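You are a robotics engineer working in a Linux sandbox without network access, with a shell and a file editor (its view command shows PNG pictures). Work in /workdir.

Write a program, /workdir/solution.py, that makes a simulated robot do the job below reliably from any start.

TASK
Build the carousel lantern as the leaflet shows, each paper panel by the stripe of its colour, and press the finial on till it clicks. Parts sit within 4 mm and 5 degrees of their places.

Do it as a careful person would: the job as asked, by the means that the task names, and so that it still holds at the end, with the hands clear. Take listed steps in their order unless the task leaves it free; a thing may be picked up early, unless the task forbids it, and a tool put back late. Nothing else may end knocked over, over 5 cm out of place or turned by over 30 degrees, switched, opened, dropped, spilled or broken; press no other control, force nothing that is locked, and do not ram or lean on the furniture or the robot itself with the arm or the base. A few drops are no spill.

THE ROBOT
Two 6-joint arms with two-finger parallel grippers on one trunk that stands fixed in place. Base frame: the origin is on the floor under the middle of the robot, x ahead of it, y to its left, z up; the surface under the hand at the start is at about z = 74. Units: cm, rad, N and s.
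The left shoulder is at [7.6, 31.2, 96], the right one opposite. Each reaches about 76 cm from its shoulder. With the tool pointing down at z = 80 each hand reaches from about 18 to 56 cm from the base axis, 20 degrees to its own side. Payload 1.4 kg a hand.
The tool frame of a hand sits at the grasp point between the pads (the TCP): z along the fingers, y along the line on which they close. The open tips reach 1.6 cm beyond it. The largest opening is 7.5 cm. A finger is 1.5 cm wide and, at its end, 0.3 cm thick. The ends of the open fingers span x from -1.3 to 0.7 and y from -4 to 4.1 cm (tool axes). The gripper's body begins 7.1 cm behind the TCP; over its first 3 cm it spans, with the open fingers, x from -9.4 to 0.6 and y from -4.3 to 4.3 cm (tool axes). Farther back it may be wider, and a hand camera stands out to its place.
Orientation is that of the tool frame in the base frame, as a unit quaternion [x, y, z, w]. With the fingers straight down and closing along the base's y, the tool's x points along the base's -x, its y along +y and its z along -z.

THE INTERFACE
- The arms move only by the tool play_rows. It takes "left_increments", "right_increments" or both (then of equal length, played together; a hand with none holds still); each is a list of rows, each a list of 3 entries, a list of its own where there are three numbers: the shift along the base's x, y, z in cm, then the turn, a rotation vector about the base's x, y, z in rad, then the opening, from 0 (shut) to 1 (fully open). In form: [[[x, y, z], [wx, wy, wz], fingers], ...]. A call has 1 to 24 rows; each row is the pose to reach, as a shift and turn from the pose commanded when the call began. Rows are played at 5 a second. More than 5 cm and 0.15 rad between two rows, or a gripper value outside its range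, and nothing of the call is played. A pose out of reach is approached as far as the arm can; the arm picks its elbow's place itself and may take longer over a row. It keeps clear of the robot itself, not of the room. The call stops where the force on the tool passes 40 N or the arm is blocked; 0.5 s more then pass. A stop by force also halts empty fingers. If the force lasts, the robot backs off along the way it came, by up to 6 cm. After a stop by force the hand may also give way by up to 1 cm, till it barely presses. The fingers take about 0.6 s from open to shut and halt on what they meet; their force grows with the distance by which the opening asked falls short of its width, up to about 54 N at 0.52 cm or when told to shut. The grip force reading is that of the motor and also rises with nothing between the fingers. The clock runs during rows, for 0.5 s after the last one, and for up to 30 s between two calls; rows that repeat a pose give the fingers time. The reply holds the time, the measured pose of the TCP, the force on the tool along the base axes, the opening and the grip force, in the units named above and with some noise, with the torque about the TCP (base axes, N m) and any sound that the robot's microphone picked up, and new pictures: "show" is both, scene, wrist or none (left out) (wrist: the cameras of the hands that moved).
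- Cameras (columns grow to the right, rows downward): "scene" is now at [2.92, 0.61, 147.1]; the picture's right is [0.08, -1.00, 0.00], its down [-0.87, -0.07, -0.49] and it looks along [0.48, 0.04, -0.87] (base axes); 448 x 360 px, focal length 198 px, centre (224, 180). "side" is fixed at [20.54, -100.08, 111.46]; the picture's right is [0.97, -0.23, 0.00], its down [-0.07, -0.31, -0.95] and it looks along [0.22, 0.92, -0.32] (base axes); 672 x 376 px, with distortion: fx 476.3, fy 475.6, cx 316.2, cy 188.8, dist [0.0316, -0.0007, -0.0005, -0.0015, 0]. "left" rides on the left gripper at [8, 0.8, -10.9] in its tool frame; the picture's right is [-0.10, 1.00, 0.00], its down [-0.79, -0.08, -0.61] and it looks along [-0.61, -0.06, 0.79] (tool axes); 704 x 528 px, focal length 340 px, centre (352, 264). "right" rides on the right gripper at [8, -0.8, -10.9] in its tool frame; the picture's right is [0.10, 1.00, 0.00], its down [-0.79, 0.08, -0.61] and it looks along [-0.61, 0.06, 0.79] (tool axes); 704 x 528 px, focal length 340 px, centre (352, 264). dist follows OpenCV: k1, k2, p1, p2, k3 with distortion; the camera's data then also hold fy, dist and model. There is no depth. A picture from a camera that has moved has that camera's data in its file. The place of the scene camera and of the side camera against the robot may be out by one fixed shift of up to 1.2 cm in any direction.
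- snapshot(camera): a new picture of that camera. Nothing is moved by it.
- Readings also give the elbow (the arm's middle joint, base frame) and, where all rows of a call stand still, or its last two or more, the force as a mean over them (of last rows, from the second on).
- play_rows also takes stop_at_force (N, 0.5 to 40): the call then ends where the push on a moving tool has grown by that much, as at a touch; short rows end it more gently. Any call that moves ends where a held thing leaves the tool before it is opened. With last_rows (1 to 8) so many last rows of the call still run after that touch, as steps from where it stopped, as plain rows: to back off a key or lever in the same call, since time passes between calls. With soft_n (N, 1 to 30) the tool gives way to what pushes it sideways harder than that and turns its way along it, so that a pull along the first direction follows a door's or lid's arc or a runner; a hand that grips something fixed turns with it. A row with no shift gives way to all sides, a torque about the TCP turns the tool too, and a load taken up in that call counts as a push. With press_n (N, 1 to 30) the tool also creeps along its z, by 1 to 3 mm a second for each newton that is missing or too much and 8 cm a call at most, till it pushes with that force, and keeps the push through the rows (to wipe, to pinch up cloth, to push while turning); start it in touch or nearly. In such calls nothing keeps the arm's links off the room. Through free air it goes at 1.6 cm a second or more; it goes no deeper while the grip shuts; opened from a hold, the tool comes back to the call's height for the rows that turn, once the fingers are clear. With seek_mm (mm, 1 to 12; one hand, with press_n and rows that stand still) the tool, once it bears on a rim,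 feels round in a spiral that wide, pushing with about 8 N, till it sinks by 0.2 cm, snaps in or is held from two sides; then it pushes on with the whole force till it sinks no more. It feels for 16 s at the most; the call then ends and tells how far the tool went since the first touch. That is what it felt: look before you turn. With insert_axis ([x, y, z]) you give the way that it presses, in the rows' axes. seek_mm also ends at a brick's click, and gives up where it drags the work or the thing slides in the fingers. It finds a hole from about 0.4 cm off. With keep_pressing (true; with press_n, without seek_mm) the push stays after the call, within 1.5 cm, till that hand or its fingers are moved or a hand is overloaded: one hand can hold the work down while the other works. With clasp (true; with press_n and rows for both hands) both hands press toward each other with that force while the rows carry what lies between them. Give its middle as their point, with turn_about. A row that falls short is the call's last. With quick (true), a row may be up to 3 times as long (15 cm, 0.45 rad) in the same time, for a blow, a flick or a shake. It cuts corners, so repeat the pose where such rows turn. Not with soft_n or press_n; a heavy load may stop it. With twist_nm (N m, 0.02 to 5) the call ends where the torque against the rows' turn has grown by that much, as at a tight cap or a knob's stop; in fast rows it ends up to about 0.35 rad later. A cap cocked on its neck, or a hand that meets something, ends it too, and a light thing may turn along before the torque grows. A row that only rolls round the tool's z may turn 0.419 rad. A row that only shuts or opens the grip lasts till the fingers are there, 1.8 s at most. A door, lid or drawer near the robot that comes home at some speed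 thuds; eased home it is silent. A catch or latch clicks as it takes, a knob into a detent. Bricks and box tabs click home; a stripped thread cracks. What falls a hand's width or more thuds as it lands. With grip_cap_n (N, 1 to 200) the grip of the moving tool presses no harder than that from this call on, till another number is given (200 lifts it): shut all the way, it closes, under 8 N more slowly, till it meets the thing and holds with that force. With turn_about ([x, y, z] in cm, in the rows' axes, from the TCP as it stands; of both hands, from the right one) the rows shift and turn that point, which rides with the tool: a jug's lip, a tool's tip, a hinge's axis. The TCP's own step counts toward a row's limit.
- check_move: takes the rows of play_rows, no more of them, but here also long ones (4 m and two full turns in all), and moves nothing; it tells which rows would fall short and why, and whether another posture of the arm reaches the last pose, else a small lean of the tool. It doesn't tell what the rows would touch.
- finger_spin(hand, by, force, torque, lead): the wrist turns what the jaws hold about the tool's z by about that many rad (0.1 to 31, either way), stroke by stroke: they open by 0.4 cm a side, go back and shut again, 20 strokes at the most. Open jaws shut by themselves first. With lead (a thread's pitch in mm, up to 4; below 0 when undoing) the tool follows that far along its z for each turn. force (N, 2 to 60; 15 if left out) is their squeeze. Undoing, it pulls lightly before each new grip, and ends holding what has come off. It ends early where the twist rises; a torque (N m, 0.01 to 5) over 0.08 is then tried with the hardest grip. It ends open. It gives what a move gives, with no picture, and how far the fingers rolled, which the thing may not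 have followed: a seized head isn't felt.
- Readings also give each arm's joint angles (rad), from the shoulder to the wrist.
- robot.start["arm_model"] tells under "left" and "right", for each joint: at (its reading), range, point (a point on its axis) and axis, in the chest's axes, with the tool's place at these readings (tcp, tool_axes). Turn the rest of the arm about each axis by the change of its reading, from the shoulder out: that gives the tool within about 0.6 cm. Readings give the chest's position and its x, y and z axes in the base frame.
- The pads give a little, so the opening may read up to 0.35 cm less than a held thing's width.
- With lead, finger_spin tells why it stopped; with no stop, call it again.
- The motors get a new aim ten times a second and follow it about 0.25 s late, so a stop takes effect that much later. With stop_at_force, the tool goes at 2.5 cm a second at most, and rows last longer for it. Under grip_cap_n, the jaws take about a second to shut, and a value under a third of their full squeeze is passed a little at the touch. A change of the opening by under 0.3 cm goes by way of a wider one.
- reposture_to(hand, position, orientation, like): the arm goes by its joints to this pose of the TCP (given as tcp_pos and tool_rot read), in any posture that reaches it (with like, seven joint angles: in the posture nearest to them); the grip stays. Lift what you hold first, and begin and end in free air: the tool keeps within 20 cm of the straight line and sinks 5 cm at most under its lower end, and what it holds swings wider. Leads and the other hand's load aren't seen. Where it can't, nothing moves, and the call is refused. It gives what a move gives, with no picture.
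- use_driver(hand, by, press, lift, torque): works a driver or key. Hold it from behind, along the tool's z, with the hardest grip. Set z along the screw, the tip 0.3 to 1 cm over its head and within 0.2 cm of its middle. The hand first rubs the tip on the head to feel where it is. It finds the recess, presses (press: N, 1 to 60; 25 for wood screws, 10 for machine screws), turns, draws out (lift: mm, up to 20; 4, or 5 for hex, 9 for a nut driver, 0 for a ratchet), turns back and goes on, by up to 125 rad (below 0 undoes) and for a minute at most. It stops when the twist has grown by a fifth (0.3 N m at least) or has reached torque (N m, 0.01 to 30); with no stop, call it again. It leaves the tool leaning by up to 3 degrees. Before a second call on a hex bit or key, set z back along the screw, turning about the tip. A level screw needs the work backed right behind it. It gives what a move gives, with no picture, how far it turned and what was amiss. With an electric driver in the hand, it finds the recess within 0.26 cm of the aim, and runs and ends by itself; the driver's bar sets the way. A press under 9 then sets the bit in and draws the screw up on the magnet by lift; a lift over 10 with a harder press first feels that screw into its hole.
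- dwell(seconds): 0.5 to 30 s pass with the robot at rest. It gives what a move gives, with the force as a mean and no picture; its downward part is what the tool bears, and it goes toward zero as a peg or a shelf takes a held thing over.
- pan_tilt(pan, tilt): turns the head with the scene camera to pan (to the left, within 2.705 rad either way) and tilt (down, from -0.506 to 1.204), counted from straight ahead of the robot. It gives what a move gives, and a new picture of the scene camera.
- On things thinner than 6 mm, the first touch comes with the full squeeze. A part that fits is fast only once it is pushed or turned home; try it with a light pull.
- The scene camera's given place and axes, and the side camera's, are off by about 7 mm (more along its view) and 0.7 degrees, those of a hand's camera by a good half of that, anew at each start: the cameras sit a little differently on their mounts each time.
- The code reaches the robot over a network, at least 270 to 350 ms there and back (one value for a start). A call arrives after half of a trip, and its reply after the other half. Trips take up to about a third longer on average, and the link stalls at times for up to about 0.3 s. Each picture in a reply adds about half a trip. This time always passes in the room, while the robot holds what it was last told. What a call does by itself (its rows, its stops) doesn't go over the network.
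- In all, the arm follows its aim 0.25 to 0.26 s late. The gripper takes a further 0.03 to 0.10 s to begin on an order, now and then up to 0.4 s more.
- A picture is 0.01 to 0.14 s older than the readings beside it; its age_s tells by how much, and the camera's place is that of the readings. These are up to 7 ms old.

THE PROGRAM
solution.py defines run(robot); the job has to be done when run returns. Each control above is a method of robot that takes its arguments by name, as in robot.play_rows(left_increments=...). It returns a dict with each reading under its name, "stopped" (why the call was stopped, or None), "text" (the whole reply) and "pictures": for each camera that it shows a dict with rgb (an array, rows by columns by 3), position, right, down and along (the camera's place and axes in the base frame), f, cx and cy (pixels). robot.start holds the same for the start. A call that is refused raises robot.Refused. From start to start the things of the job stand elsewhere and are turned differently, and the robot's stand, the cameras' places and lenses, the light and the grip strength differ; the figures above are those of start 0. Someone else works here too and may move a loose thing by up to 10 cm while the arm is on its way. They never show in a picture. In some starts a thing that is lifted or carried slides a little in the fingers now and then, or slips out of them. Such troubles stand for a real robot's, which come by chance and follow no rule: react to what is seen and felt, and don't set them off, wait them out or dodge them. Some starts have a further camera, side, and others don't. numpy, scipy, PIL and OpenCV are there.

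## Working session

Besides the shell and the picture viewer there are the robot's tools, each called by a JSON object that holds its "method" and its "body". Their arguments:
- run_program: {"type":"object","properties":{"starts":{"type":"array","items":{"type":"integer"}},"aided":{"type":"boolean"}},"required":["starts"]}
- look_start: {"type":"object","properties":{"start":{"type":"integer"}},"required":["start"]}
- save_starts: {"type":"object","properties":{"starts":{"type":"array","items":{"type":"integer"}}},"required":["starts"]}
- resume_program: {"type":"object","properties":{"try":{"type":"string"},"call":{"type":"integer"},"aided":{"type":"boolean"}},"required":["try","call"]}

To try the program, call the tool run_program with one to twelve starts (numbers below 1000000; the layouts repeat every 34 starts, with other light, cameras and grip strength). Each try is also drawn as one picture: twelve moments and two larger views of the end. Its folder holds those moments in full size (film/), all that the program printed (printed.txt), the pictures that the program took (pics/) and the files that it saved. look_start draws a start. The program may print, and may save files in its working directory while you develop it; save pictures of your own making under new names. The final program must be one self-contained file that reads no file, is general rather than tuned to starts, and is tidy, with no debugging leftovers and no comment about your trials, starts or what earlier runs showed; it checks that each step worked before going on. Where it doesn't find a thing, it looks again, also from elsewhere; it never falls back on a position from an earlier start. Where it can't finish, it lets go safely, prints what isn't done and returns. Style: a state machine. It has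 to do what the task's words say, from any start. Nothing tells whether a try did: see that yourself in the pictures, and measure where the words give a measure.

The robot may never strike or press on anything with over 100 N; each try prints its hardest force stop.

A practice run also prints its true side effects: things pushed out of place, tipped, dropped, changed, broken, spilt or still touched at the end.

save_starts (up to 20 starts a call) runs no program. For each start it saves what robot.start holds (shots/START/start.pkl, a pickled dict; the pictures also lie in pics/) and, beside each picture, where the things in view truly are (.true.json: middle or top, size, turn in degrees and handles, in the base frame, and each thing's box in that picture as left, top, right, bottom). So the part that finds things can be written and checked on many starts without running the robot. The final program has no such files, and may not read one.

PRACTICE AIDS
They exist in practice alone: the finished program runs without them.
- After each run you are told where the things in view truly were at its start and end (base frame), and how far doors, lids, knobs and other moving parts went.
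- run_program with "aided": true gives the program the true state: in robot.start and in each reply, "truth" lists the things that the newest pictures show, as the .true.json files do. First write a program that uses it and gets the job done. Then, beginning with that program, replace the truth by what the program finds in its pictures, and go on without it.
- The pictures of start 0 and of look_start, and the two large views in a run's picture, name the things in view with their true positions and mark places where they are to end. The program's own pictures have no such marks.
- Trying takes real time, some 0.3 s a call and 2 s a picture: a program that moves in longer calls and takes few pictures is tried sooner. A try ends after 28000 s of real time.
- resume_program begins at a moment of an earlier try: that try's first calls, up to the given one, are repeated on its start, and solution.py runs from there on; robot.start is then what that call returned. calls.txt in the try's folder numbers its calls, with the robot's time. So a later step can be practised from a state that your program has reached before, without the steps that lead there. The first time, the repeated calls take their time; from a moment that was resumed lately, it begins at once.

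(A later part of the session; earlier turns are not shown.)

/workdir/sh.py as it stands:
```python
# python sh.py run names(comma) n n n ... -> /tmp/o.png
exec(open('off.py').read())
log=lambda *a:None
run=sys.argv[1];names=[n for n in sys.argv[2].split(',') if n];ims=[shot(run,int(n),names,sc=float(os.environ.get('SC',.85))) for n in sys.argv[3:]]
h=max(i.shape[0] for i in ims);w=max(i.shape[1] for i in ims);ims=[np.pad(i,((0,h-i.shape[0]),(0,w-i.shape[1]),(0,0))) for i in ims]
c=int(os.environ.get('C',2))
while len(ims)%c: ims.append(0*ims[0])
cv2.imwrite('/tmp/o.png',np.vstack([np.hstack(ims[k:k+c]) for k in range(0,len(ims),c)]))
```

```bash
cd /workdir && cat src/vision.py; cat runs/016_start8/printed.txt; ls runs/016_start8 | grep -v pkl
```

```text
# ---------------------------------------------------------------- pictures

def tone_match(hsv, tone):
    """How well (0 to 1) colours fit tones, given as rows of TONE_TABLE."""
    off = np.abs((hsv[..., 0] - tone[..., 0] + 180.0) % 360.0 - 180.0)
    fit = np.minimum((tone[..., 1] - off) / 6.0,
                     np.minimum(hsv[..., 1] - tone[..., 2], hsv[..., 2] - tone[..., 4]) / 0.1)
    fit = np.minimum(fit, np.minimum(tone[..., 3] - hsv[..., 1], tone[..., 5] - hsv[..., 2]) / 0.1)
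    return np.clip(fit + 0.5, 0.0, 1.0)


def open_ended(table):
    table = table.copy()
    table[:, [2, 4]] -= table[:, [2, 4]] <= 0.0
    table[:, [3, 5]] += table[:, [3, 5]] >= 1.0
    return table


TONE_LIMITS = open_ended(TONE_TABLE)
LEAST_OUTLINE, SEARCH_REACH = 45.0, 40.0      # pixels
SURPRISE = 25.0                               # the misfit beyond which a thing counts as moved
FAIR_FIT, GOOD_FIT, FINE_FIT = 0.4, 0.62, 0.72      # shares of an outline that lie on edges of the picture
SEAMED = TONE_NAMES.index("gold")             # an edge with this tone on both sides is only a seam
NEAREST = 6.5                                 # nearer edges are not used


def sample(image, uv, border=0.0):
    uv = uv.astype(np.float32)
    return cv2.remap(image, uv[..., 0], uv[..., 1], cv2.INTER_LINEAR, borderValue=border)


def camera_pose(data):
    axes = np.array([data["right"], data["down"], data["along"]], float).T
    return pose(data["position"], Rotation.from_matrix(axes).as_matrix())


class Picture:
    """A picture, and the finding and measuring of things in it."""

    def __init__(self, world, camera, data, grey_part):
        self.world, self.camera = world, camera
        self.focal, self.centre = data["f"], np.array([data["cx"] - 0.5, data["cy"] - 0.5])
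        rgb = np.asarray(data["rgb"], np.float32) / 255.0
        self.size = np.array(rgb.shape[1::-1])
        grey = self.project(apply(inv(camera.pose()), grey_part))
        cast = np.median(sample(rgb, np.clip(grey, 1, self.size - 2)[None])[0], 0) + 0.02
        burnt = np.clip((rgb.min(2, keepdims=True) - 0.85) / 0.1, 0.0, 1.0)
        self.rgb = rgb * (burnt + (1 - burnt) * np.clip(cast[1] / cast, 0.87, 1.15) ** 0.8).astype(np.float32)
        self.hsv = cv2.cvtColor(self.rgb, cv2.COLOR_RGB2HSV)
        self.maps = {}

    def project(self, points):
        return points[..., :2] / np.maximum(points[..., 2:], 0.5) * self.focal + self.centre

    def inside(self, uv, border=4):
        return ((uv > border) & (uv < self.size - 1 - border)).all(-1)

    def tone_map(self, tone, blur):
        key = (tone, round(blur, 1))
        if key not in self.maps:
            if (tone, 0) not in self.maps:
                self.maps[tone, 0] = tone_match(self.hsv, TONE_LIMITS[tone])
            self.maps[key] = cv2.GaussianBlur(self.maps[tone, 0], (0, 0), max(blur, 0.3))
        return self.maps[key]

    def hidden(self, points, body):
        """Which of these points the arms hide, or things other than this body and its riders."""
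        eye = self.camera.pose()[:3, 3]
        others = Solids([(b.shape, b.pose()) for b in self.world.things() if not b.rides_on(body) and b not in body.floors])
        balls = np.vstack([arm.balls() for arm in self.world.arms])
        balls = balls[np.linalg.norm(balls[:, :3] - eye, axis=1) > balls[:, 3] + 2.5]
        return others.hide(points, eye, 0.04) | balls_hide(balls, points, eye, 0.15)

    def frames(self, points):
        seen = apply(inv(self.camera.pose()), points)
        return self.inside(self.project(seen), 10) & (seen[:, 2] > 6.0)

    def overlooks(self, points):
        """Which of these points are near enough, and seen steeply enough, to tell a small part there."""
        rays = self.camera.pose()[:3, 3] - points
        length = np.linalg.norm(rays, axis=-1)
        return (length < 46.0) & (rays[..., 2] > 0.42 * length)

    # ---- the search by colour

    def colour_score(self, spots, poses, blur):
        """For many poses of a body in the camera's frame: how well its spots' colours fit (up to 1)."""
        score = np.zeros(len(poses))
        for k in range(0, len(poses), 10000):
            some = poses[k:k + 10000].astype(np.float32)
            uv = self.project(spots[:, :3].astype(np.float32) @ some[:, :3, :3].transpose(0, 2, 1) + some[:, None, :3, 3])
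            for tone in np.unique(spots[:, 3]).astype(int):
                alike = spots[:, 3] == tone
                score[k:k + 10000] += sample(self.tone_map(tone, blur), uv[:, alike], 0.1) @ spots[alike, 4]
        return score / np.maximum(spots[:, 4], 0.0).sum()

    def likeliest(self, body, poses, step, is_possible, count=4):
        """The few possible poses, some steps apart, at which the colours fit best and the body would be in sight."""
        seen, spots = inv(self.camera.pose()) @ poses, spots_of(body)
        own = spots[spots[:, 4] > 0, :3]
        middles = seen[:, :3, :3] @ own.mean(0) + seen[:, :3, 3]
        framed = self.inside(self.project(middles)) & (middles[:, 2] > 6.0)
        if not framed.any():
            return []
        poses, middles, found = poses[framed], middles[framed], []
        score = self.colour_score(spots, seen[framed], min(0.3 * step * self.focal / np.median(middles[:, 2]), 5.0))
        for _ in range(60):
            k = score.argmax()
            if len(found) == count or score[k] < 0.25:
                break
            is_fit = is_possible(poses[k]) and self.hidden(apply(poses[k], own), body).mean() < 0.7
            found += [(float(score[k]), poses[k])] * bool(is_fit)
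            score[np.linalg.norm(middles - middles[k], axis=1) < 2.0 * is_fit + 1.1 * step] = 0.0
        return found

    def colour_fit(self, spots, seen, doubt):
        """The best fit by colour near a pose in the camera's frame, and its score."""
        root = np.linalg.cholesky(doubt)
        g = np.eye(3)[:2] @ seen[:3, :3] * self.focal / max(seen[2, 3], 5.0)
        rows = np.vstack([np.hstack([np.tile(v, (len(spots), 1)), np.cross(spots[:, :3], v)]) for v in g]) @ root
        spread = rows.T @ rows / len(rows)
        width = max(math.sqrt(np.trace(spread)) / 2, 1.0)
        tries = RANDOM.normal(size=(1500, 6)) * 1.3
        while True:
            twists = tries @ root.T
            poses = np.tile(np.eye(4), (len(tries), 1, 1))
            poses[:, :3, :3] = Rotation.from_rotvec(twists[:, 3:]).as_matrix()
            poses[:, :3, 3] = twists[:, :3] + np.cross(twists[:, 3:], twists[:, :3]) / 2
            poses = seen @ poses
            score = self.colour_score(spots, poses, min(width / 2, 6.0) if width > 1.0 else 0.5)
            order = np.argsort(0.004 * np.square(tries).sum(1) - score)
            if width <= 1.0:
                return poses[order[0]], float(score[order[0]])
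            width /= 1.4
            jitter = np.linalg.cholesky(np.linalg.inv(4 * np.eye(6) + 3 * spread / width ** 2))
            tries = np.repeat(tries[order[:25]], 24, 0) + RANDOM.normal(size=(600, 6)) @ jitter.T

    # ---- the measuring by edges

    def outline(self, body, seen):
        """The edge points of a body and its snug riders that are in sight when it has this pose in the camera's frame."""
        eye, family, edges = inv(seen)[:3, 3], body.family(), []
        for k, (member, T) in enumerate(family):
            if member is body or member.is_snug:
                own = member.shape.edges(apply(inv(T), eye))
                edges.append(np.hstack([apply(T, own[:, :3]), own[:, 3:6] @ T[:3, :3].T, own[:, 6:9] @ T[:3, :3].T,
                                        own[:, 9:] + [0, 300 * k]]))
        edges = np.vstack(edges)
        edges = edges[~Solids([(member.shape, T) for member, T in family]).hide(edges[:, :3], eye, -0.015)]
        points, whole = apply(seen, edges[:, :3]), np.linalg.norm(edges[:, 3:6], axis=1).sum()
        edges = edges[self.inside(self.project(points)) & (np.linalg.norm(points, axis=1) > NEAREST) & (points[:, 2] > 3.0)]
        edges = edges[~self.hidden(apply(self.camera.pose() @ seen, edges[:, :3]), body)]
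        return Outline(self, edges, seen, np.linalg.norm(edges[:, 3:6], axis=1).sum() / max(whole, 1e-6))

    def fit(self, body, prior, doubt):
        """The body's pose in the camera's frame by its edges, with the outline there; None if it is out of sight."""
        seen, search = prior, doubt
        outline = self.outline(body, seen)
        if outline.length() < LEAST_OUTLINE:
            return None
        if outline.spread(search) > SEARCH_REACH / 3:
            spots = spots_of(body)
            spots = spots[~self.hidden(apply(self.camera.pose() @ prior, spots[:, :3]), body)]
            if np.maximum(spots[:, 4], 0.0).sum() > 3.0:
                seen = self.colour_fit(spots, seen, doubt)[0]
                search = np.linalg.inv(np.linalg.inv(doubt) + outline.stiffness() / 3.0 ** 2)
                outline = self.outline(body, seen)
        for _ in range(2):
            if outline.length() >= LEAST_OUTLINE and outline.spread(search) > 1.0:
                seen = seen @ screw(outline.best_shift(search, SEARCH_REACH))
                search = np.linalg.inv(np.linalg.inv(search) + outline.stiffness() / 1.0 ** 2)
                outline = self.outline(body, seen)
        if outline.length() < LEAST_OUTLINE:
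            return None
        firmness = np.linalg.inv(doubt)
        for width in (1.6, 1.2, 0.9, 0.7):
            information, pull, _ = outline.match(width)
            seen = seen @ screw(np.linalg.solve(information + firmness, pull + firmness @ unscrew(inv(seen) @ prior)))
            outline = Outline(self, outline.edges, seen, outline.share)
        return seen, outline

    def locate(self, body):
        """Measures a body where it is thought to be, give or take its leeway, and updates the world with it.

        Gives True if it is there, False if it is not, and None where too little of it is in sight.
        """
        near, far = body.leeway()
        sighting = Sighting(self, body, near)
        if sighting.seen is None:
            return None
        if sighting.is_telling and (sighting.found < GOOD_FIT or sighting.has_moved):
            wider = Sighting(self, body, near + far)
            better = 1.1 if wider.far < 4.5 else 2.0
            if wider.is_telling and wider.found > FINE_FIT and wider.matched > better * sighting.matched:
                sighting = wider
        self.last = (sighting.found, sighting.surprise, sighting.matched / max(sighting.found, 0.01), sighting.share, sighting.far)  #D
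        if not sighting.is_telling and (sighting.has_moved or sighting.found < GOOD_FIT):
            return None
        if sighting.found < (GOOD_FIT if sighting.has_moved else FAIR_FIT):
            return False
        sighting.take_in(sighting.has_moved)
        return True


def spots_of(body):
    """The coloured spots of a body and its riders."""
    return np.vstack([np.hstack([apply(T, member.shape.spots[:, :3]), member.shape.spots[:, 3:]])
                      for member, T in body.family()])


class Sighting:
    """What a picture tells of a body that may have moved by so much (a covariance) since it was last seen."""

    def __init__(self, picture, body, leeway):
        self.picture, self.body, self.leeway = picture, body, leeway
        self.seen, self.found, self.far, self.is_telling = None, 0.0, 0.0, False
        prior = inv(picture.camera.pose()) @ body.pose()
        doubt = body.world.doubt(picture.camera, body)
        fit = picture.fit(body, prior, doubt + leeway)
        if fit is not None:
            self.seen, outline = fit
            self.outline = outline
            information, pull, self.found = outline.match(0.7)
            self.information, self.pull = body.trust * information, body.trust * pull
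            told = self.information @ unscrew(inv(prior) @ self.seen) + self.pull
            step = np.linalg.solve(self.information + np.linalg.inv(doubt + leeway), told)
            surprise = told @ (step - np.linalg.solve(self.information + np.linalg.inv(doubt), told))
            self.has_moved, self.matched = surprise > SURPRISE, self.found * outline.length()
            self.far = math.sqrt(step @ np.linalg.solve(doubt + leeway, step))      # in standard deviations
            self.is_telling = outline.length() > LEAST_OUTLINE * (1.5 if outline.share > 0.3 else 11.0)
            self.surprise, self.share = surprise, outline.share  #D

    def colour(self):
        """How well the colours fit where the outline was found."""
        spots = spots_of(self.body)
        points = apply(self.picture.camera.pose() @ self.seen, spots[:, :3])
        spots = spots[self.picture.frames(points) & ~self.picture.hidden(points, self.body)]
        return float(self.picture.colour_score(spots, self.seen[None], 0.5)[0]) if (spots[:, 4] > 0).any() else 0.0

    def take_in(self, has_moved):
        world, slots = self.body.world, self.body.slots
        if has_moved:
            world.covariance[slots, slots] += self.leeway
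        world.measure(self.picture.camera, self.body, self.seen, self.information, self.pull)


class Outline:
    """Edge points as a picture shows them, and how they would move with the body."""

    def __init__(self, picture, edges, seen, share):
        self.picture, self.edges, self.share = picture, edges, share      # share: how much of the body is in sight
        R, points = seen[:3, :3], apply(seen, edges[:, :3])
        self.uv = picture.project(points)
        along = (picture.project(points + 0.01 * edges[:, 3:6] @ R.T) - self.uv) * 100.0
        self.step = np.linalg.norm(along, axis=1) + 1e-9
        self.along = along / self.step[:, None]
        self.normal = self.along[:, ::-1] * [-1.0, 1.0]
        inward = picture.project(points + 0.01 * edges[:, 6:9] @ R.T) - self.uv
        self.normal *= np.where((inward * self.normal).sum(1) < 0.0, -1.0, 1.0)[:, None]
        tilt = -(self.normal * points[:, :2]).sum(1) / points[:, 2]
        g = np.column_stack([self.normal, tilt]) @ R * (picture.focal / points[:, 2:])
        self.rows = np.hstack([g, np.cross(edges[:, :3], g)])
        self.scale = picture.focal / points[:, 2]
        self.flaw = np.square(0.012 * self.scale)      # the shape's own error, in square pixels
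        self.number = np.unique(edges[:, 10], return_inverse=True)[1]
        self.weight = np.minimum(self.step, 5.0) / np.maximum(self.crowd(), 1.0) ** 3

    def crowd(self):
        """More than 1 for points that lie too near to another edge to be told from it."""
        crowd = np.ones(len(self.uv))
        if len(self.uv):
            i, j = cKDTree(self.uv).query_pairs(5.0, output_type="ndarray").T
            close = ((self.number[i] != self.number[j]) & (np.abs((self.along[i] * self.along[j]).sum(1)) > 0.9)
                     & (np.abs(((self.uv[i] - self.uv[j]) * self.normal[i]).sum(1)) < 2.2))
            crowd[i[close]] = crowd[j[close]] = 2.0
        return crowd

    def length(self):
        return float(self.weight.sum())

    def stands_out(self):
        """The share of the outline that has the seamed tone on the inner side alone."""
        inner, outer = (tone_match(sample(self.picture.hsv, np.rint(self.uv + by * self.normal)[None])[0], TONE_LIMITS[SEAMED])
                        for by in (0.27 * self.scale[:, None], -3.0))
        return float(self.weight @ (inner * (1 - outer))) / self.length()

    def stiffness(self):
        return (self.rows.T * self.weight) @ self.rows / self.length()

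    def spread(self, doubt):
        return math.sqrt(np.percentile(((self.rows @ doubt) * self.rows).sum(1), 90))

    def profiles(self, reach, step, some=slice(None)):
        """Across each edge point: offsets, the contrast there, and how much it looks like this edge."""
        pad = int(round(2.0 / step))
        count = int(math.ceil(reach / step))
        offsets = np.arange(-count - pad, count + pad + 1) * step
        uv = self.uv[some, None] + offsets[:, None] * self.normal[some, None]
        colours = sum(sample(self.picture.rgb, uv + shift * self.along[some, None]) for shift in (-1.2, 0, 1.2)) / 3
        rise = colours[:, pad + 1:len(offsets) - pad + 1] - colours[:, pad - 1:-pad - 1]
        contrast = np.linalg.norm(rise, axis=2) / (2 * step) * self.picture.inside(uv[:, pad:-pad], 1)
        tones = self.edges[some, 9, None].astype(int)
        fits = tone_match(cv2.cvtColor(colours, cv2.COLOR_RGB2HSV), TONE_LIMITS[tones])
        tone = (0.3 + 0.7 * fits[:, 2 * pad:]) * (1.0 - 0.7 * fits[:, :-2 * pad] * (tones == SEAMED))
        peak = contrast >= cv2.dilate(contrast, np.ones((1, 3), np.uint8))
        self.blind = (colours.min((1, 2)) > 0.85) | (colours.max((1, 2)) < 0.07)
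        return offsets[pad:-pad], contrast, peak * contrast / (contrast + 0.03) * tone

    def best_shift(self, doubt, reach):
        """The twist within this doubt that lays the outline best on the picture's edges."""
        some = np.unique(np.searchsorted(np.cumsum(self.weight), (np.arange(220) + 0.5) * self.length() / 220))
        root = np.linalg.cholesky(doubt)
        rows = self.rows[some] @ root
        width = min(self.spread(doubt), reach / 3)
        offsets, _, likeness = self.profiles(3.5 * width + 2.0, 1.0, some)
        likeness = np.square(likeness).astype(np.float32)
        spread = rows.T @ rows / len(rows)
        tries = np.vstack([np.zeros(6), RANDOM.normal(size=(2500, 6)) * 1.2])
        width = max(width / 2.5, 0.8)
        while True:
            span = int(2 * width) + 1
            padded = np.pad(likeness, ((0, 0), (span, span)))
            table = np.max([padded[:, k:k + len(offsets)] * math.exp(-0.5 * ((k - span) / width) ** 2)
                            for k in range(2 * span + 1)], 0)
            at = np.clip(np.rint(tries @ rows.T - offsets[0]).astype(int), 0, len(offsets) - 1)
            score = table[np.arange(len(rows)), at].mean(1) - 0.004 * np.square(tries).sum(1)
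            best = tries[np.argsort(-score)[:30]]
            if width <= 0.6:
                return root @ best[0]
            width /= 1.35
            jitter = np.linalg.cholesky(np.linalg.inv(4 * np.eye(6) + 2 * spread / width ** 2))
            tries = np.vstack([best, np.repeat(best, 25, 0) + RANDOM.normal(size=(750, 6)) @ jitter.T])

    def match(self, width):
        """What the nearest edges in the picture tell of the pose, and the share of points that have one."""
        offsets, contrast, likeness = self.profiles(2.5 * width + 0.5, 0.5)
        at = (likeness * np.exp(-0.5 * (offsets / (1.5 * width)) ** 2))[:, 1:-1].argmax(1) + 1
        k = np.arange(len(at))
        a, b, c = contrast[k, at - 1], contrast[k, at], contrast[k, at + 1]
        self.miss = offsets[at] + np.clip(0.25 * (a - c) / np.minimum(a - 2 * b + c, -1e-6), -0.3, 0.3)
        self.sure = np.clip((likeness[k, at] - 0.1) / 0.3, 0.0, 1.0)
        weight = self.weight * self.sure / (1 + (self.miss / (0.6 * width)) ** 2) ** 2 / (4.0 * (0.35 ** 2 + self.flaw))
        rows = np.column_stack([self.rows, self.miss])
        shared = np.zeros((self.number.max() + 1, 7))
        np.add.at(shared, self.number, rows * weight[:, None])
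        common = 0.25 ** 2 + np.bincount(self.number, self.flaw) / np.bincount(self.number)
        total = (rows.T * weight) @ rows - (shared.T / (np.bincount(self.number, weight) + 1 / common)) @ shared
        hits = self.sure * (np.abs(self.miss) < 0.9)
        found = float(self.weight @ hits / (self.weight @ (1 - 0.7 * self.blind * (1 - hits))))
        return total[:6, :6], total[:6, 6], found
The lantern is built and the finial has clicked.
calls.txt
film
film.png
log.txt
pics
printed.txt
solution.py
```

```bash
cd /workdir && awk '$1>=1476 && $1<=1680' runs/016_start8/log.txt | grep -E "PIC|base|>>|lined" | cut -c1-130 | head -150
```

```text
1476   PIC 343 right call 900
1480   PIC 344 right call 903
1480     see base 0.78 chi 1 len 852 sh 0.30 far 0.9 mm[0.8 0.9 1.0] deg[0.1 -0.1 -0.0]
1484   PIC 345 right call 905
1484     see base 0.78 chi 1 len 582 sh 0.18 far 0.8 mm[0.7 -0.3 -0.1] deg[0.0 -0.0 -0.1]
1490   PIC 346 left call 909
1490     see base 0.83 chi 3 len 1060 sh 0.49 far 1.3 mm[-1.0 0.9 -0.2] deg[0.1 0.0 -0.0]
1490   PIC 347 right call 910
1490     see base 0.70 chi 1 len 641 sh 0.20 far 0.9 mm[-0.4 -0.1 -0.2] deg[-0.0 0.0 -0.0]
1492   PIC 348 left call 912
1492     see base 0.83 chi 0 len 1039 sh 0.49 far 0.5 mm[0.1 0.2 -0.0] deg[0.0 -0.0 0.0]
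1492   PIC 349 right call 913
1492     see base 0.75 chi 4 len 631 sh 0.20 far 1.4 mm[0.3 -1.3 -0.3] deg[-0.1 0.0 -0.2]
1492   lined [-1.6 -1.5  0.4] [0.2 0.6 0.5]
1497   PIC 350 left call 916
1497     see base 0.83 chi 1 len 1040 sh 0.49 far 0.4 mm[0.2 0.1 0.0] deg[0.0 -0.0 0.0]
1497   PIC 351 right call 917
1497     see base 0.67 chi 15 len 632 sh 0.20 far 1.9 mm[0.5 -1.5 0.1] deg[-0.1 -0.0 -0.2]
1497   lined [-0.2 -0.6 -0.6] [ 0.4  0.  -0. ]
1501   PIC 352 left call 919
1501     see base 0.60 chi 1 len 988 sh 0.47 far 0.5 mm[-0.1 0.1 0.1] deg[-0.0 0.0 0.0]
1501   PIC 353 right call 920
1501     see base 0.61 chi 22 len 655 sh 0.20 far 3.4 mm[0.7 -3.4 -1.1] deg[-0.4 0.0 -0.4]
1501 >> FIT plain yellow panel mm[1.9 -6.4 0.5] deg[-0.3 -0.1 0.6] [ 0.7 13.1]
1506   PIC 354 left call 923
1506     see base 0.80 chi 6 len 1013 sh 0.47 far 0.9 mm[0.1 0.6 0.1] deg[0.0 0.0 0.1]
1506   PIC 355 right call 924
1506     see base 0.60 chi 2 len 641 sh 0.21 far 1.2 mm[1.8 -0.2 0.5] deg[0.0 -0.2 -0.2]
1506   lined [ 2.2 -0.2  4.5] [-0.3 -0.1  0.5]
1514   PIC 356 left call 930
1514     see base 0.81 chi 1 len 1018 sh 0.48 far 0.5 mm[0.1 0.3 0.1] deg[0.0 -0.0 0.0]
1514   PIC 357 right call 931
1514     see base 0.75 chi 106 len 646 sh 0.21 far 1.3 mm[-0.2 -4.2 -0.5] deg[-0.0 0.1 -0.7]
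1514   lined [-2.5  0.3  0.2] [ 0.2  0.3 -0.3]
1518   PIC 358 left call 933
1518     see base 0.81 chi 72 len 1031 sh 0.48 far 4.7 mm[-0.2 4.1 -0.0] deg[0.0 0.0 0.9]
1518   PIC 359 right call 934
1518     see base 0.77 chi 164 len 737 sh 0.24 far 1.2 mm[-1.6 -3.2 -0.4] deg[-0.0 0.1 -1.9]
1518   lined [0.7 2.1 0.7] [ 0.1 -0.  -0.9]
1527   PIC 360 left call 938
1527     see base 0.57 chi 9 len 986 sh 0.44 far 1.7 mm[-0.4 -0.8 0.3] deg[-0.0 -0.0 0.7]
1527   PIC 361 right call 939
1527     see base 0.73 chi 10 len 865 sh 0.29 far 2.1 mm[1.2 -1.5 -0.3] deg[-0.2 -0.1 -0.3]
1527 >> FIT rock yellow panel mm[1.1 1.3 -14.0] deg[2.5 0.0 -0.6] [ 0.2 11.9]
1531   PIC 362 left call 941
1531     see base 0.63 chi 27 len 924 sh 0.37 far 1.6 mm[-1.0 0.5 0.2] deg[-0.0 -0.0 0.2]
1531   PIC 363 right call 942
1531     see base 0.70 chi 33 len 847 sh 0.28 far 3.8 mm[-2.3 -2.7 -1.1] deg[-0.4 0.1 0.1]
1531 >> SEAT yellow panel mm[-0.4 -2.6 85.5] deg[-0.0 0.2 -0.5] 0.28 8.55 [5.3 0.8 1. ]
1536   PIC 364 left call 944
1536     see base 0.53 chi 7 len 943 sh 0.28 far 1.5 mm[-0.3 -0.8 0.6] deg[-0.1 -0.0 -0.3]
1536   PIC 365 right call 945
1536     see base 0.51 chi 12 len 958 sh 0.32 far 2.1 mm[-0.5 0.6 -0.4] deg[-0.3 -0.0 -0.0]
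1536 >> SEAT yellow panel mm[1.5 -2.7 54.3] deg[-0.3 -0.6 0.7] 0.35 5.46 [-0.2  1.3  3.4]
1540   PIC 366 left call 947
1540     see base 0.49 chi 19 len 959 sh 0.27 far 1.8 mm[-0.8 -1.1 0.3] deg[-0.0 -0.0 -0.2]
1540   PIC 367 right call 948
1540     see base 0.63 chi 7 len 807 sh 0.30 far 1.8 mm[-0.8 1.3 0.0] deg[-0.0 0.0 0.4]
1540 >> SEAT yellow panel mm[0.7 -4.8 26.2] deg[-0.9 -0.2 0.0] 0.49 2.72 [-0.3  0.   3.6]
1545   PIC 368 left call 950
1545     see base 0.52 chi 11 len 948 sh 0.29 far 1.7 mm[-1.3 -0.6 -0.0] deg[0.0 0.0 -0.1]
1545   PIC 369 right call 951
1545     see base 0.64 chi 11 len 665 sh 0.29 far 2.6 mm[0.3 1.4 -0.2] deg[0.3 0.0 -0.3]
1548   PIC 370 left call 953
1548     MISS base 0.52 chi 25 len 957 sh 0.30 far 2.0 
1548     guess base []
1548   PIC 371 right call 954
1548     see base 0.67 chi 2 len 661 sh 0.28 far 1.9 mm[-0.2 -0.4 -1.3] deg[-0.2 0.1 -0.1]
1548 >> SEAT yellow panel mm[0.8 -6.0 10.9] deg[-1.7 0.2 0.5] 0.62 1.29 [ 0.2 -0.3  7.2]
1560   PIC 372 right call 959
1560     see base 0.72 chi 4 len 615 sh 0.20 far 2.3 mm[-3.8 -0.6 -0.7] deg[-0.2 0.3 0.3]
1564   PIC 373 left call 962
1564     see base 0.56 chi 3 len 1178 sh 0.49 far 0.8 mm[-0.5 0.2 -0.6] deg[0.0 0.1 0.1]
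1564   PIC 374 right call 963
1564     see base 0.67 chi 1 len 608 sh 0.19 far 0.9 mm[-0.1 -0.1 0.2] deg[-0.0 -0.0 0.0]
1567   PIC 375 left call 965
1567     MISS base 0.59 chi 27 len 1171 sh 0.48 far 1.3 
1567     guess base []
1567   PIC 376 right call 966
1567     see base 0.68 chi 6 len 647 sh 0.21 far 1.1 mm[0.3 -1.0 -0.0] deg[-0.0 -0.0 -0.2]
1567   lined [ 1.5 -1.   0.9] [ 0.  -0.3  0.1]
1574   PIC 377 left call 970
1574     MISS base 0.61 chi 54 len 1171 sh 0.48 far 1.9 
1574     guess base []
1574   PIC 378 right call 971
1574     see base 0.70 chi 1 len 644 sh 0.21 far 1.1 mm[0.4 0.0 0.4] deg[0.1 -0.0 -0.1]
1574   lined [ 0.7  0.9 -0.2] [ 0.4 -0.1  0.2]
1577   PIC 379 left call 973
1577     see base 0.59 chi 25 len 1167 sh 0.48 far 1.7 mm[-0.6 1.2 -0.8] deg[0.1 0.1 -0.1]
1577   PIC 380 right call 974
1577     see base 0.74 chi 13 len 739 sh 0.24 far 1.4 mm[0.7 -0.5 0.1] deg[-0.0 -0.1 -0.2]
1577   lined [-0.5  2.9 -0.7] [ 1.6  0.  -0.2]
1584   PIC 381 left call 978
1584     see base 0.49 chi 24 len 1141 sh 0.47 far 2.0 mm[1.7 -0.0 0.3] deg[-0.0 -0.1 0.1]
1584   PIC 382 right call 979
1584     see base 0.56 chi 1 len 658 sh 0.21 far 1.0 mm[-0.8 0.6 0.3] deg[0.1 0.0 0.1]
1584 >> FIT plain yellow panel mm[-1.4 -4.6 1.5] deg[-0.5 0.4 -0.6] [ 0.5 13.2]
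1589   PIC 383 left call 982
1589     see base 0.63 chi 19 len 1154 sh 0.48 far 2.1 mm[-1.4 0.2 -1.0] deg[0.1 0.1 -0.2]
1589   PIC 384 right call 983
1589     see base 0.51 chi 3 len 633 sh 0.21 far 1.6 mm[-0.0 0.9 -0.6] deg[-0.0 0.0 0.2]
1589   lined [0.9 0.4 2.6] [-0.5 -0.1  0.4]
1594   PIC 385 left call 986
1594     MISS base 0.59 chi 54 len 1161 sh 0.48 far 1.4 
1594     guess base []
1594   PIC 386 right call 987
1594     see base 0.54 chi 9 len 636 sh 0.21 far 1.6 mm[0.7 0.8 0.4] deg[0.0 -0.1 0.1]
1594   lined [1.1 0.6 0.3] [-0.1 -0.1  0.2]
1599   PIC 387 left call 990
1599     MISS base 0.59 chi 39 len 1163 sh 0.48 far 2.2 
1599     guess base []
1599   PIC 388 right call 991
1599     see base 0.49 chi 12 len 635 sh 0.21 far 1.6 mm[-0.2 0.9 -0.1] deg[0.0 0.0 0.1]
1599   lined [0.7 0.3 0.3] [-0.1  0.1  0.2]
1606   PIC 389 left call 994
1606     MISS base 0.50 chi 54 len 1149 sh 0.47 far 2.4 
1606     guess base []
1606   PIC 390 right call 995
1606     see base 0.49 chi 4 len 655 sh 0.20 far 2.6 mm[1.0 -0.3 0.0] deg[-0.3 -0.2 0.1]
1606 >> FIT rock yellow panel mm[-0.3 -11.1 2.5] deg[-0.4 -0.1 -0.7] [ 1.1 13.3]
1612   PIC 391 left call 998
1612     MISS base 0.60 chi 94 len 1153 sh 0.47 far 2.3 
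1612     guess base []
1612   PIC 392 right call 999
1612     see base 0.50 chi 5 len 640 sh 0.21 far 1.9 mm[0.4 1.5 -0.3] deg[-0.0 -0.0 0.3]
1618   PIC 393 left call 1002
1618     MISS base 0.58 chi 39 len 1162 sh 0.48 far 2.4 
1618     guess base []
1618   PIC 394 right call 1003
1618     see base 0.51 chi 2 len 636 sh 0.21 far 0.7 mm[-0.0 0.2 -0.1] deg[0.0 0.0 -0.0]
1618   lined [ 0.  -1.3  2.6] [-0.3  0.  -0.1]
1623   PIC 395 left call 1006
1623     see base 0.57 chi 18 len 1171 sh 0.48 far 1.7 mm[-0.8 0.9 -0.8] deg[0.1 0.0 -0.2]
1623   PIC 396 right call 1007
1623     MISS base 0.53 chi 51 len 630 sh 0.20 far 3.0 
1623     guess base []
1623   lined [-0.3  1.2 -1. ] [ 0.3  0.2 -0.1]
1628   PIC 397 left call 1010
1628     see base 0.57 chi 22 len 1167 sh 0.48 far 1.3 mm[-0.1 -0.6 -0.2] deg[-0.0 0.0 -0.2]
1628   PIC 398 right call 1011
1628     see base 0.52 chi 4 len 638 sh 0.21 far 1.2 mm[0.5 0.6 0.3] deg[0.0 -0.1 0.0]
1628   lined [ 0.3  0.  -0.1] [ 0.1  0.1 -0.1]
1633   PIC 399 left call 1013
1633     MISS base 0.53 chi 26 len 1146 sh 0.47 far 1.6 
1633     guess base []
1633   PIC 400 right call 1014
1633     see base 0.55 chi 3 len 653 sh 0.20 far 1.8 mm[0.3 1.1 1.0] deg[0.1 -0.1 0.1]
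1633 >> FIT plain yellow panel mm[-2.0 -10.6 2.8] deg[-1.0 0.3 -0.0] [ 1.1 13.4]
1639   PIC 401 left call 1017
1639     MISS base 0.60 chi 170 len 1155 sh 0.47 far 3.4 
```

```bash
cd /workdir && export OMP_NUM_THREADS=1 OPENBLAS_NUM_THREADS=1; SC=.85 C=2 python sh.py 016_8 "base,yellow panel" 352 353 385 386
```

```text
(no output)
```

View /tmp/o.png

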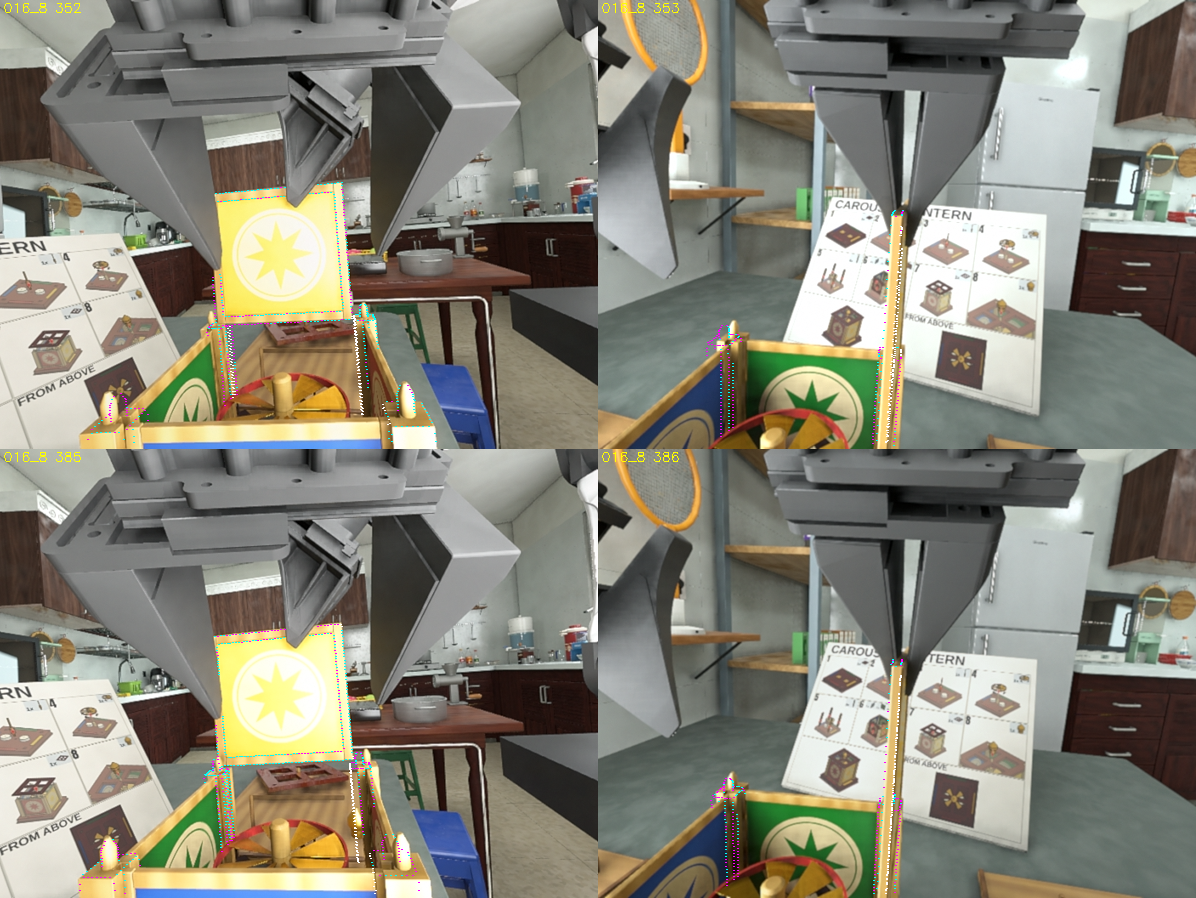

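```bash
cd /workdir && for a in "8 880 904" "29 915 941" "45 530 553"; do set -- $a; echo "--- $1"; awk -v a=$2 -v b=$3 '$1>=a && $1<=b' runs/016_start$1/log.txt | cut -c1-170; done
```

```text
--- 8
 882   path right 4 gap 2.23 from 3.95
 888   PIC 209 right call 539
 888     see rack 0.48 chi 6 len 1165 sh 0.37 far 1.9 mm[-2.3 -0.3 -0.1] deg[-0.1 0.2 0.2]
 891   PIC 210 right call 541
 891     see rack 0.66 chi 3 len 1105 sh 0.49 far 2.5 mm[2.8 -2.3 0.6] deg[0.1 -0.1 -0.3]
 891     see green panel 0.77 chi 1 len 118 sh 0.84 far 1.2 mm[0.6 1.2 -0.1] deg[-0.0 1.5 0.1]
 894   PIC 211 right call 543
 894     see rack 0.69 chi 1 len 703 sh 0.32 far 0.9 mm[-1.1 0.8 0.0] deg[0.0 0.1 0.2]
 894     see green panel 0.64 chi 5 len 239 sh 0.63 far 0.5 mm[-0.1 -0.2 -0.1] deg[-0.0 -0.1 0.1]
 896     nudge [ 7.2  9.5 -0.   0.   0.   0. ] [12.5 10.8 -2.4  2.8  0.4  0.8] [15.  31.  22.  18.2 22.4  7.2]
 897     nudge [-12.6  -0.    0.   -0.    0.    1.8] [-21.3   0.5  -0.6  -0.2   1.2   0.2] [15.  30.1 22.  18.2 22.4  7.2]
 899     nudge [16.5 -0.   0.  -0.   3.1 -0. ] [20.4 -0.3  0.2  0.3  7.5 -0.1] [ 9.  30.1 22.  18.2 22.4  9.7]
 900     nudge [-12.4  -0.    0.   -0.   -7.7   2.5] [-19.9   0.5  -0.6  -1.   -7.4   1.7] [ 9.  30.1 22.  18.2 11.2  9.7]
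 902     nudge [15.9 -0.   0.   0.   4.8 -0. ] [23.9 -0.2  0.1  0.3  4.1 -0. ] [ 9.  30.1 22.  18.2 17.6 11. ]
 903     nudge [-16.1  -0.    0.    0.   -5.2   0.7] [-23.7  -0.5   0.2   0.2  -4.6   0.5] [ 9.  30.1 22.  18.2 11.5 11. ]
 903 set mm[1.5 -4.7 -2.9] deg[0.1 0.1 0.5]
 903 TROUBLE Trouble('the fingers do not get round the green panel')
 903 == RECOVER green panel cpu 142.40
--- 29
 920   path right 2 gap 1.99 from 2.66
 924   PIC 182 right call 539
 924     see rack 0.87 chi 3 len 3371 sh 0.81 far 2.4 mm[0.9 -0.4 -0.7] deg[0.1 0.1 -0.1]
 927   PIC 183 right call 541
 927     see rack 0.84 chi 2 len 4123 sh 0.71 far 1.2 mm[-0.3 0.5 0.4] deg[0.1 0.1 0.1]
 927     see post 1 0.86 chi 2 len 594 sh 0.96 far 2.1 mm[0.4 0.7 0.1] deg[-0.2 -0.1 -0.1]
 930   PIC 184 right call 543
 930     see rack 0.86 chi 1 len 4108 sh 0.65 far 0.3 mm[-0.2 0.0 -0.1] deg[-0.0 0.0 0.1]
 930     see post 1 0.82 chi 0 len 733 sh 0.91 far 0.4 mm[-0.0 -0.0 0.0] deg[0.0 0.0 0.1]
 932     nudge [ -0.    0.   -0.  -13.4  17.5  -6. ] [ -3.6   1.5  26.5 -39.1  27.   -1.5] [24.  27.2 26.4 26.3 25.6 18.9]
 934     nudge [  0.  -16.1  -0.    0.   -8.7  -6.8] [ -2.3 -27.9   8.1  -4.1 -13.6  -2.5] [24.  48.  26.4 12.6 13.  19.2]
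 935     nudge [ 0.  10.8 -0.   0.   8.6 -3.7] [ -0.4  -0.4  26.5 -10.9   8.4   3.2] [24.  27.2 26.4 12.6 14.9 19.2]
 937     nudge [  0.    0.  -11.2  -2.6  -0.   -6.5] [ -0.7  -0.4   9.9 -17.5   0.3  -0.6] [24.  34.9 13.5 12.6 15.2 19.2]
 938     nudge [  0.  -10.1  -0.   -2.4  -0.   -6.6] [ -1.2 -31.5  35.8 -24.8   0.9   1.5] [24.  39.8 26.4 12.6 15.2 19.2]
 940     nudge [ 0.   0.  -0.  -7.6  2.8 -6.1] [ -0.1  -0.1  29.  -23.7   1.6   1.4] [24.  34.9 26.4 12.6 15.2 19.2]
 940 set mm[5.6 1.5 5.2] deg[0.5 -3.0 -0.9]
 940 TROUBLE Trouble('the fingers do not get round the post 1')
 940 == RECOVER post 1 cpu 175.26
--- 45
 531   PIC 126 right call 309
 531     see post 1 0.92 chi 1 len 673 sh 0.84 far 1.7 mm[0.4 -4.4 1.0] deg[-1.3 -0.4 -0.3]
 531   PIC 127 left call 310
 531     see post 1 0.65 chi 0 len 98 sh 0.54 far 0.5 mm[0.3 0.3 0.1] deg[-0.1 -0.1 0.1]
 533   path right 4 gap 1.37 from 4.38
 542   PIC 128 right call 315
 542     see post 1 0.91 chi 3 len 382 sh 0.89 far 0.9 mm[-0.9 0.7 0.4] deg[0.2 0.0 0.1]
 544   PIC 129 right call 317
 544     MISS post 1 0.59 chi 845 len 328 sh 0.69 far 3.2 
 544     regain post 1 0.84 292.90 0.75 35
 549     nudge [-31.5  -0.  -25.    0.   26.9   0. ] [-35.1   4.  -35.    1.5  38.6   2.7] [15.  31.  22.  19.6  9.6  7.2]
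 551     nudge [  0.   30.  -21.7   2.9  -0.    0.5] [ -2.7  49.6 -27.    1.8  -0.2   0.6] [15.  31.  14.  19.6  9.6  7.2]
 552     nudge [ 19.7  -0.   -7.8  -0.  -22.3  -0. ] [ 26.2  -0.9  -6.1   0.4 -31.2  -0.9] [15.  18.6 13.2 20.6 10.9  7.2]
 552 set mm[-1.4 -1.9 -2.5] deg[0.1 9.5 0.0]
 552 TROUBLE Trouble('the fingers do not get round the post 1')
 552 == RECOVER post 1 cpu 118.04
```

```bash
cd /workdir && grep -h -E "CHECKED|BARRED|NOTE.*(reach|stopped|end|meet)" runs/016_*/log.txt | cut -c1-260 | head -60; awk '$1>=290 && $1<=330' runs/016_start29/log.txt | cut -c1-250 | grep -v "see "; awk '$1>=955 && $1<=992' runs/016_start29/log.txt | cut -c1-250 | grep -v "see "
```

```text
 883 CHECKED left hand would fall short: row 24 (row 24: joint 4 at its end (1 is at the shoulder); short by 0.5 cm and 4.817 rad; another posture of the arm reaches the last pose)
1111 CHECKED left hand would fall short: row 23, 24 (row 23: joint 6 at its end (1 is at the shoulder); short by 1.8 cm and 2.827 rad; another posture of the arm reaches the last pose)
 456 CHECKED right hand would fall short: row 14, 15, 16, 17, 18, 19, 20, 21, 22 (row 14: joint 4 at its end (1 is at the shoulder); short by 2.1 cm and 5.114 rad; another posture of the arm reaches the last pose)
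1238 CHECKED right hand would fall short: row 19, 20, 21, 22, 23, 24 (row 19: joint 6 at its end (1 is at the shoulder); short by 1.4 cm and 2.548 rad; another posture of the arm reaches the last pose)
 202 CHECKED left hand would fall short: row 17, 20 (row 17: joint 4 at its end (1 is at the shoulder); short by 2.2 cm and 3.962 rad; another posture of the arm reaches the last pose)
  10 CHECKED left hand would fall short: row 7 (row 7: joint 4 at its end (1 is at the shoulder); short by 3.6 cm and 0.157 rad; another posture of the arm reaches the last pose)
 315 NOTE call 154 play_rows ['stopped in row 10 (left hand): the held thing left the tool; the commanded pose is now the measured one'] stopped in row 10 (left hand): the held thing left the tool; the commanded pose is now the measured one
 964 CHECKED right hand would fall short: row 17, 18 (row 17: joint 4 at its end (1 is at the shoulder); short by 1.6 cm and 4.695 rad; another posture of the arm reaches the last pose)
 975 NOTE call 568 play_rows ['right hand out of reach, approached as far as the arm can: row 17 (row 17: joint 4 at its end (1 is at the shoulder); short by 1.1 cm and 0.07 rad)'] None
1044 CHECKED right hand would fall short: row 23 (row 23: joint 4 at its end (1 is at the shoulder); short by 0.9 cm and 4.224 rad; another posture of the arm reaches the last pose)
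 719 CHECKED left hand would fall short: row 19 (row 19: joint 4 at its end (1 is at the shoulder); short by 1.3 cm and 4.119 rad; another posture of the arm reaches the last pose)
 896 CHECKED left hand would fall short: row 17 (row 17: joint 4 at its end (1 is at the shoulder); short by 1.8 cm and 4.311 rad; another posture of the arm reaches the last pose)
 971 CHECKED left hand would fall short: row 21 (row 21: joint 4 at its end (1 is at the shoulder); short by 1.0 cm and 3.578 rad; another posture of the arm reaches the last pose)
 800 CHECKED left hand would fall short: row 20 (row 20: joint 4 at its end (1 is at the shoulder); short by 1.4 cm and 4.503 rad; another posture of the arm reaches the last pose)
 375 CHECKED right hand would fall short: row 20, 24 (row 20: joint 4 at its end (1 is at the shoulder); short by 1.6 cm and 5.603 rad; another posture of the arm reaches the last pose)
 395 CHECKED right hand would fall short: row 19, 20, 21, 22, 23, 24 (row 19: joint 6 at its end (1 is at the shoulder); short by 0.9 cm and 3.194 rad; another posture of the arm reaches the last pose)
 638 CHECKED right hand would fall short: row 21 (row 21: joint 6 at its end (1 is at the shoulder); short by 1.5 cm and 3.508 rad; another posture of the arm reaches the last pose)
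 414 CHECKED left hand would fall short: row 21 (row 21: joint 4 at its end (1 is at the shoulder); short by 3.9 cm and 4.328 rad; another posture of the arm reaches the last pose)
 506 CHECKED right hand would fall short: row 23 (row 23: joint 6 at its end (1 is at the shoulder); short by 2.5 cm and 3.526 rad; another posture of the arm reaches the last pose)
1440 CHECKED left hand would fall short: row 23 (row 23: joint 4 at its end (1 is at the shoulder); short by 1.8 cm and 3.84 rad; another posture of the arm reaches the last pose)
 290   PIC 46 left call 140
 293   PIC 47 left call 142
 296   PIC 48 left call 144
 298     nudge [  0.   -0.    0.   -0.  -13.9   8.9] [  1.1  -3.1   4.3  -3.2 -18.9  15.2] [15.  35.1 22.  21.  16.  12. ]
 299     nudge [ 0.   0.  -0.  -2.7  9.4 -3. ] [-0.6 -2.7  5.1 -4.6 15.5 -5. ] [15.  35.1 22.  20.2 13.6 15.9]
 299 set mm[0.8 0.6 -0.8] deg[0.3 -0.2 -0.0]
 302 grip tea light 2 3.58 29.00
 302   PIC 49 left call 148
 304   PIC 50 left call 150
 304 held mm[-2.4 -0.0 1.5] deg[1.0 1.3 -1.2]
 304 == BRING tea light 2 cpu 79.97
 304 way 1.35 9.35 1 slack 0.50
 304   path right 2 gap 3.24 from 3.10
 310   path left 4 gap 1.43 from 1.69
 315 NOTE call 154 play_rows ['stopped in row 10 (left hand): the held thing left the tool; the commanded pose is now the measured one'] stopped in row 10 (left hand): the held thing left the tool; the commanded pose is now the measured one
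 315 TROUBLE Trouble('the left arm was stopped on its way')
 315 == RECOVER tea light 2 cpu 83.01
 315 TROUBLE Trouble('the tea light 2 has slipped out of the fingers')
 315 == RECOVER tea light 2 cpu 83.01
 320 == CHOOSE tea light 2 cpu 83.03
 320 == FIND tea light 2 cpu 83.03
 320 find tea light 2 [71.2  4.9 93.2]
 321   path left 2 gap 2.02 from 1.42
 326   PIC 51 left call 161
 326     guess tea light 2 []
 326   path left 4 gap 4.38 from 2.06
 956     nudge [  0.   -8.4 -12.8   0.   -5.1  -5. ] [ -2.5 -16.7  21.2 -18.8  -6.4   3.8] [24.  22.8 35.2 12.6  9.6 19.2]
 958     nudge [  0.    0.  -15.6   0.   12.  -10.6] [ -2.2  -0.4   7.6 -10.9  15.6  -4.2] [24.  34.9 35.2 12.6  9.7 19.2]
 959     nudge [ 0.  -8.9 -7.3  0.  -0.  -5.9] [  0.1 -11.    8.7 -11.2  -0.9  -1. ] [24.  18.6 35.2 12.6  9.6 19.2]
 959 set mm[2.2 0.3 2.5] deg[0.1 -3.0 -0.5]
 961 grip post 1 1.72 49.90
 961   PIC 187 right call 563
 964   PIC 188 right call 565
 964 held mm[4.4 -0.3 2.3] deg[0.3 2.0 -0.2]
 964 == BRING post 1 cpu 176.70
 964 way 0.74 0.74 1 slack 0.00
 964   path right 3 gap 1.80 from 0.93
 964 CHECKED right hand would fall short: row 17, 18 (row 17: joint 4 at its end (1 is at the shoulder); short by 1.6 cm and 4.695 rad; another posture of the arm reaches the last pose)
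 975 NOTE call 568 play_rows ['right hand out of reach, approached as far as the arm can: row 17 (row 17: joint 4 at its end (1 is at the shoulder); short by 1.1 cm and 0.07 rad)'] None
 976 TROUBLE Trouble('the right arm was stopped on its way')
 976 == RECOVER post 1 cpu 176.96
 976 == BRING post 1 cpu 176.96
 976 way 0.73 0.73 1 slack 0.00
 976   path right 2 gap 1.80 from 3.65
 978   PIC 189 right call 572
 981   PIC 190 right call 574
 981   path left 3 gap 1.92 from 3.32
 991   PIC 191 left call 578
 991   PIC 192 right call 579
 991 TROUBLE Changed('the post 1 has slid in the fingers')
 991 == RECOVER post 1 cpu 178.74
```

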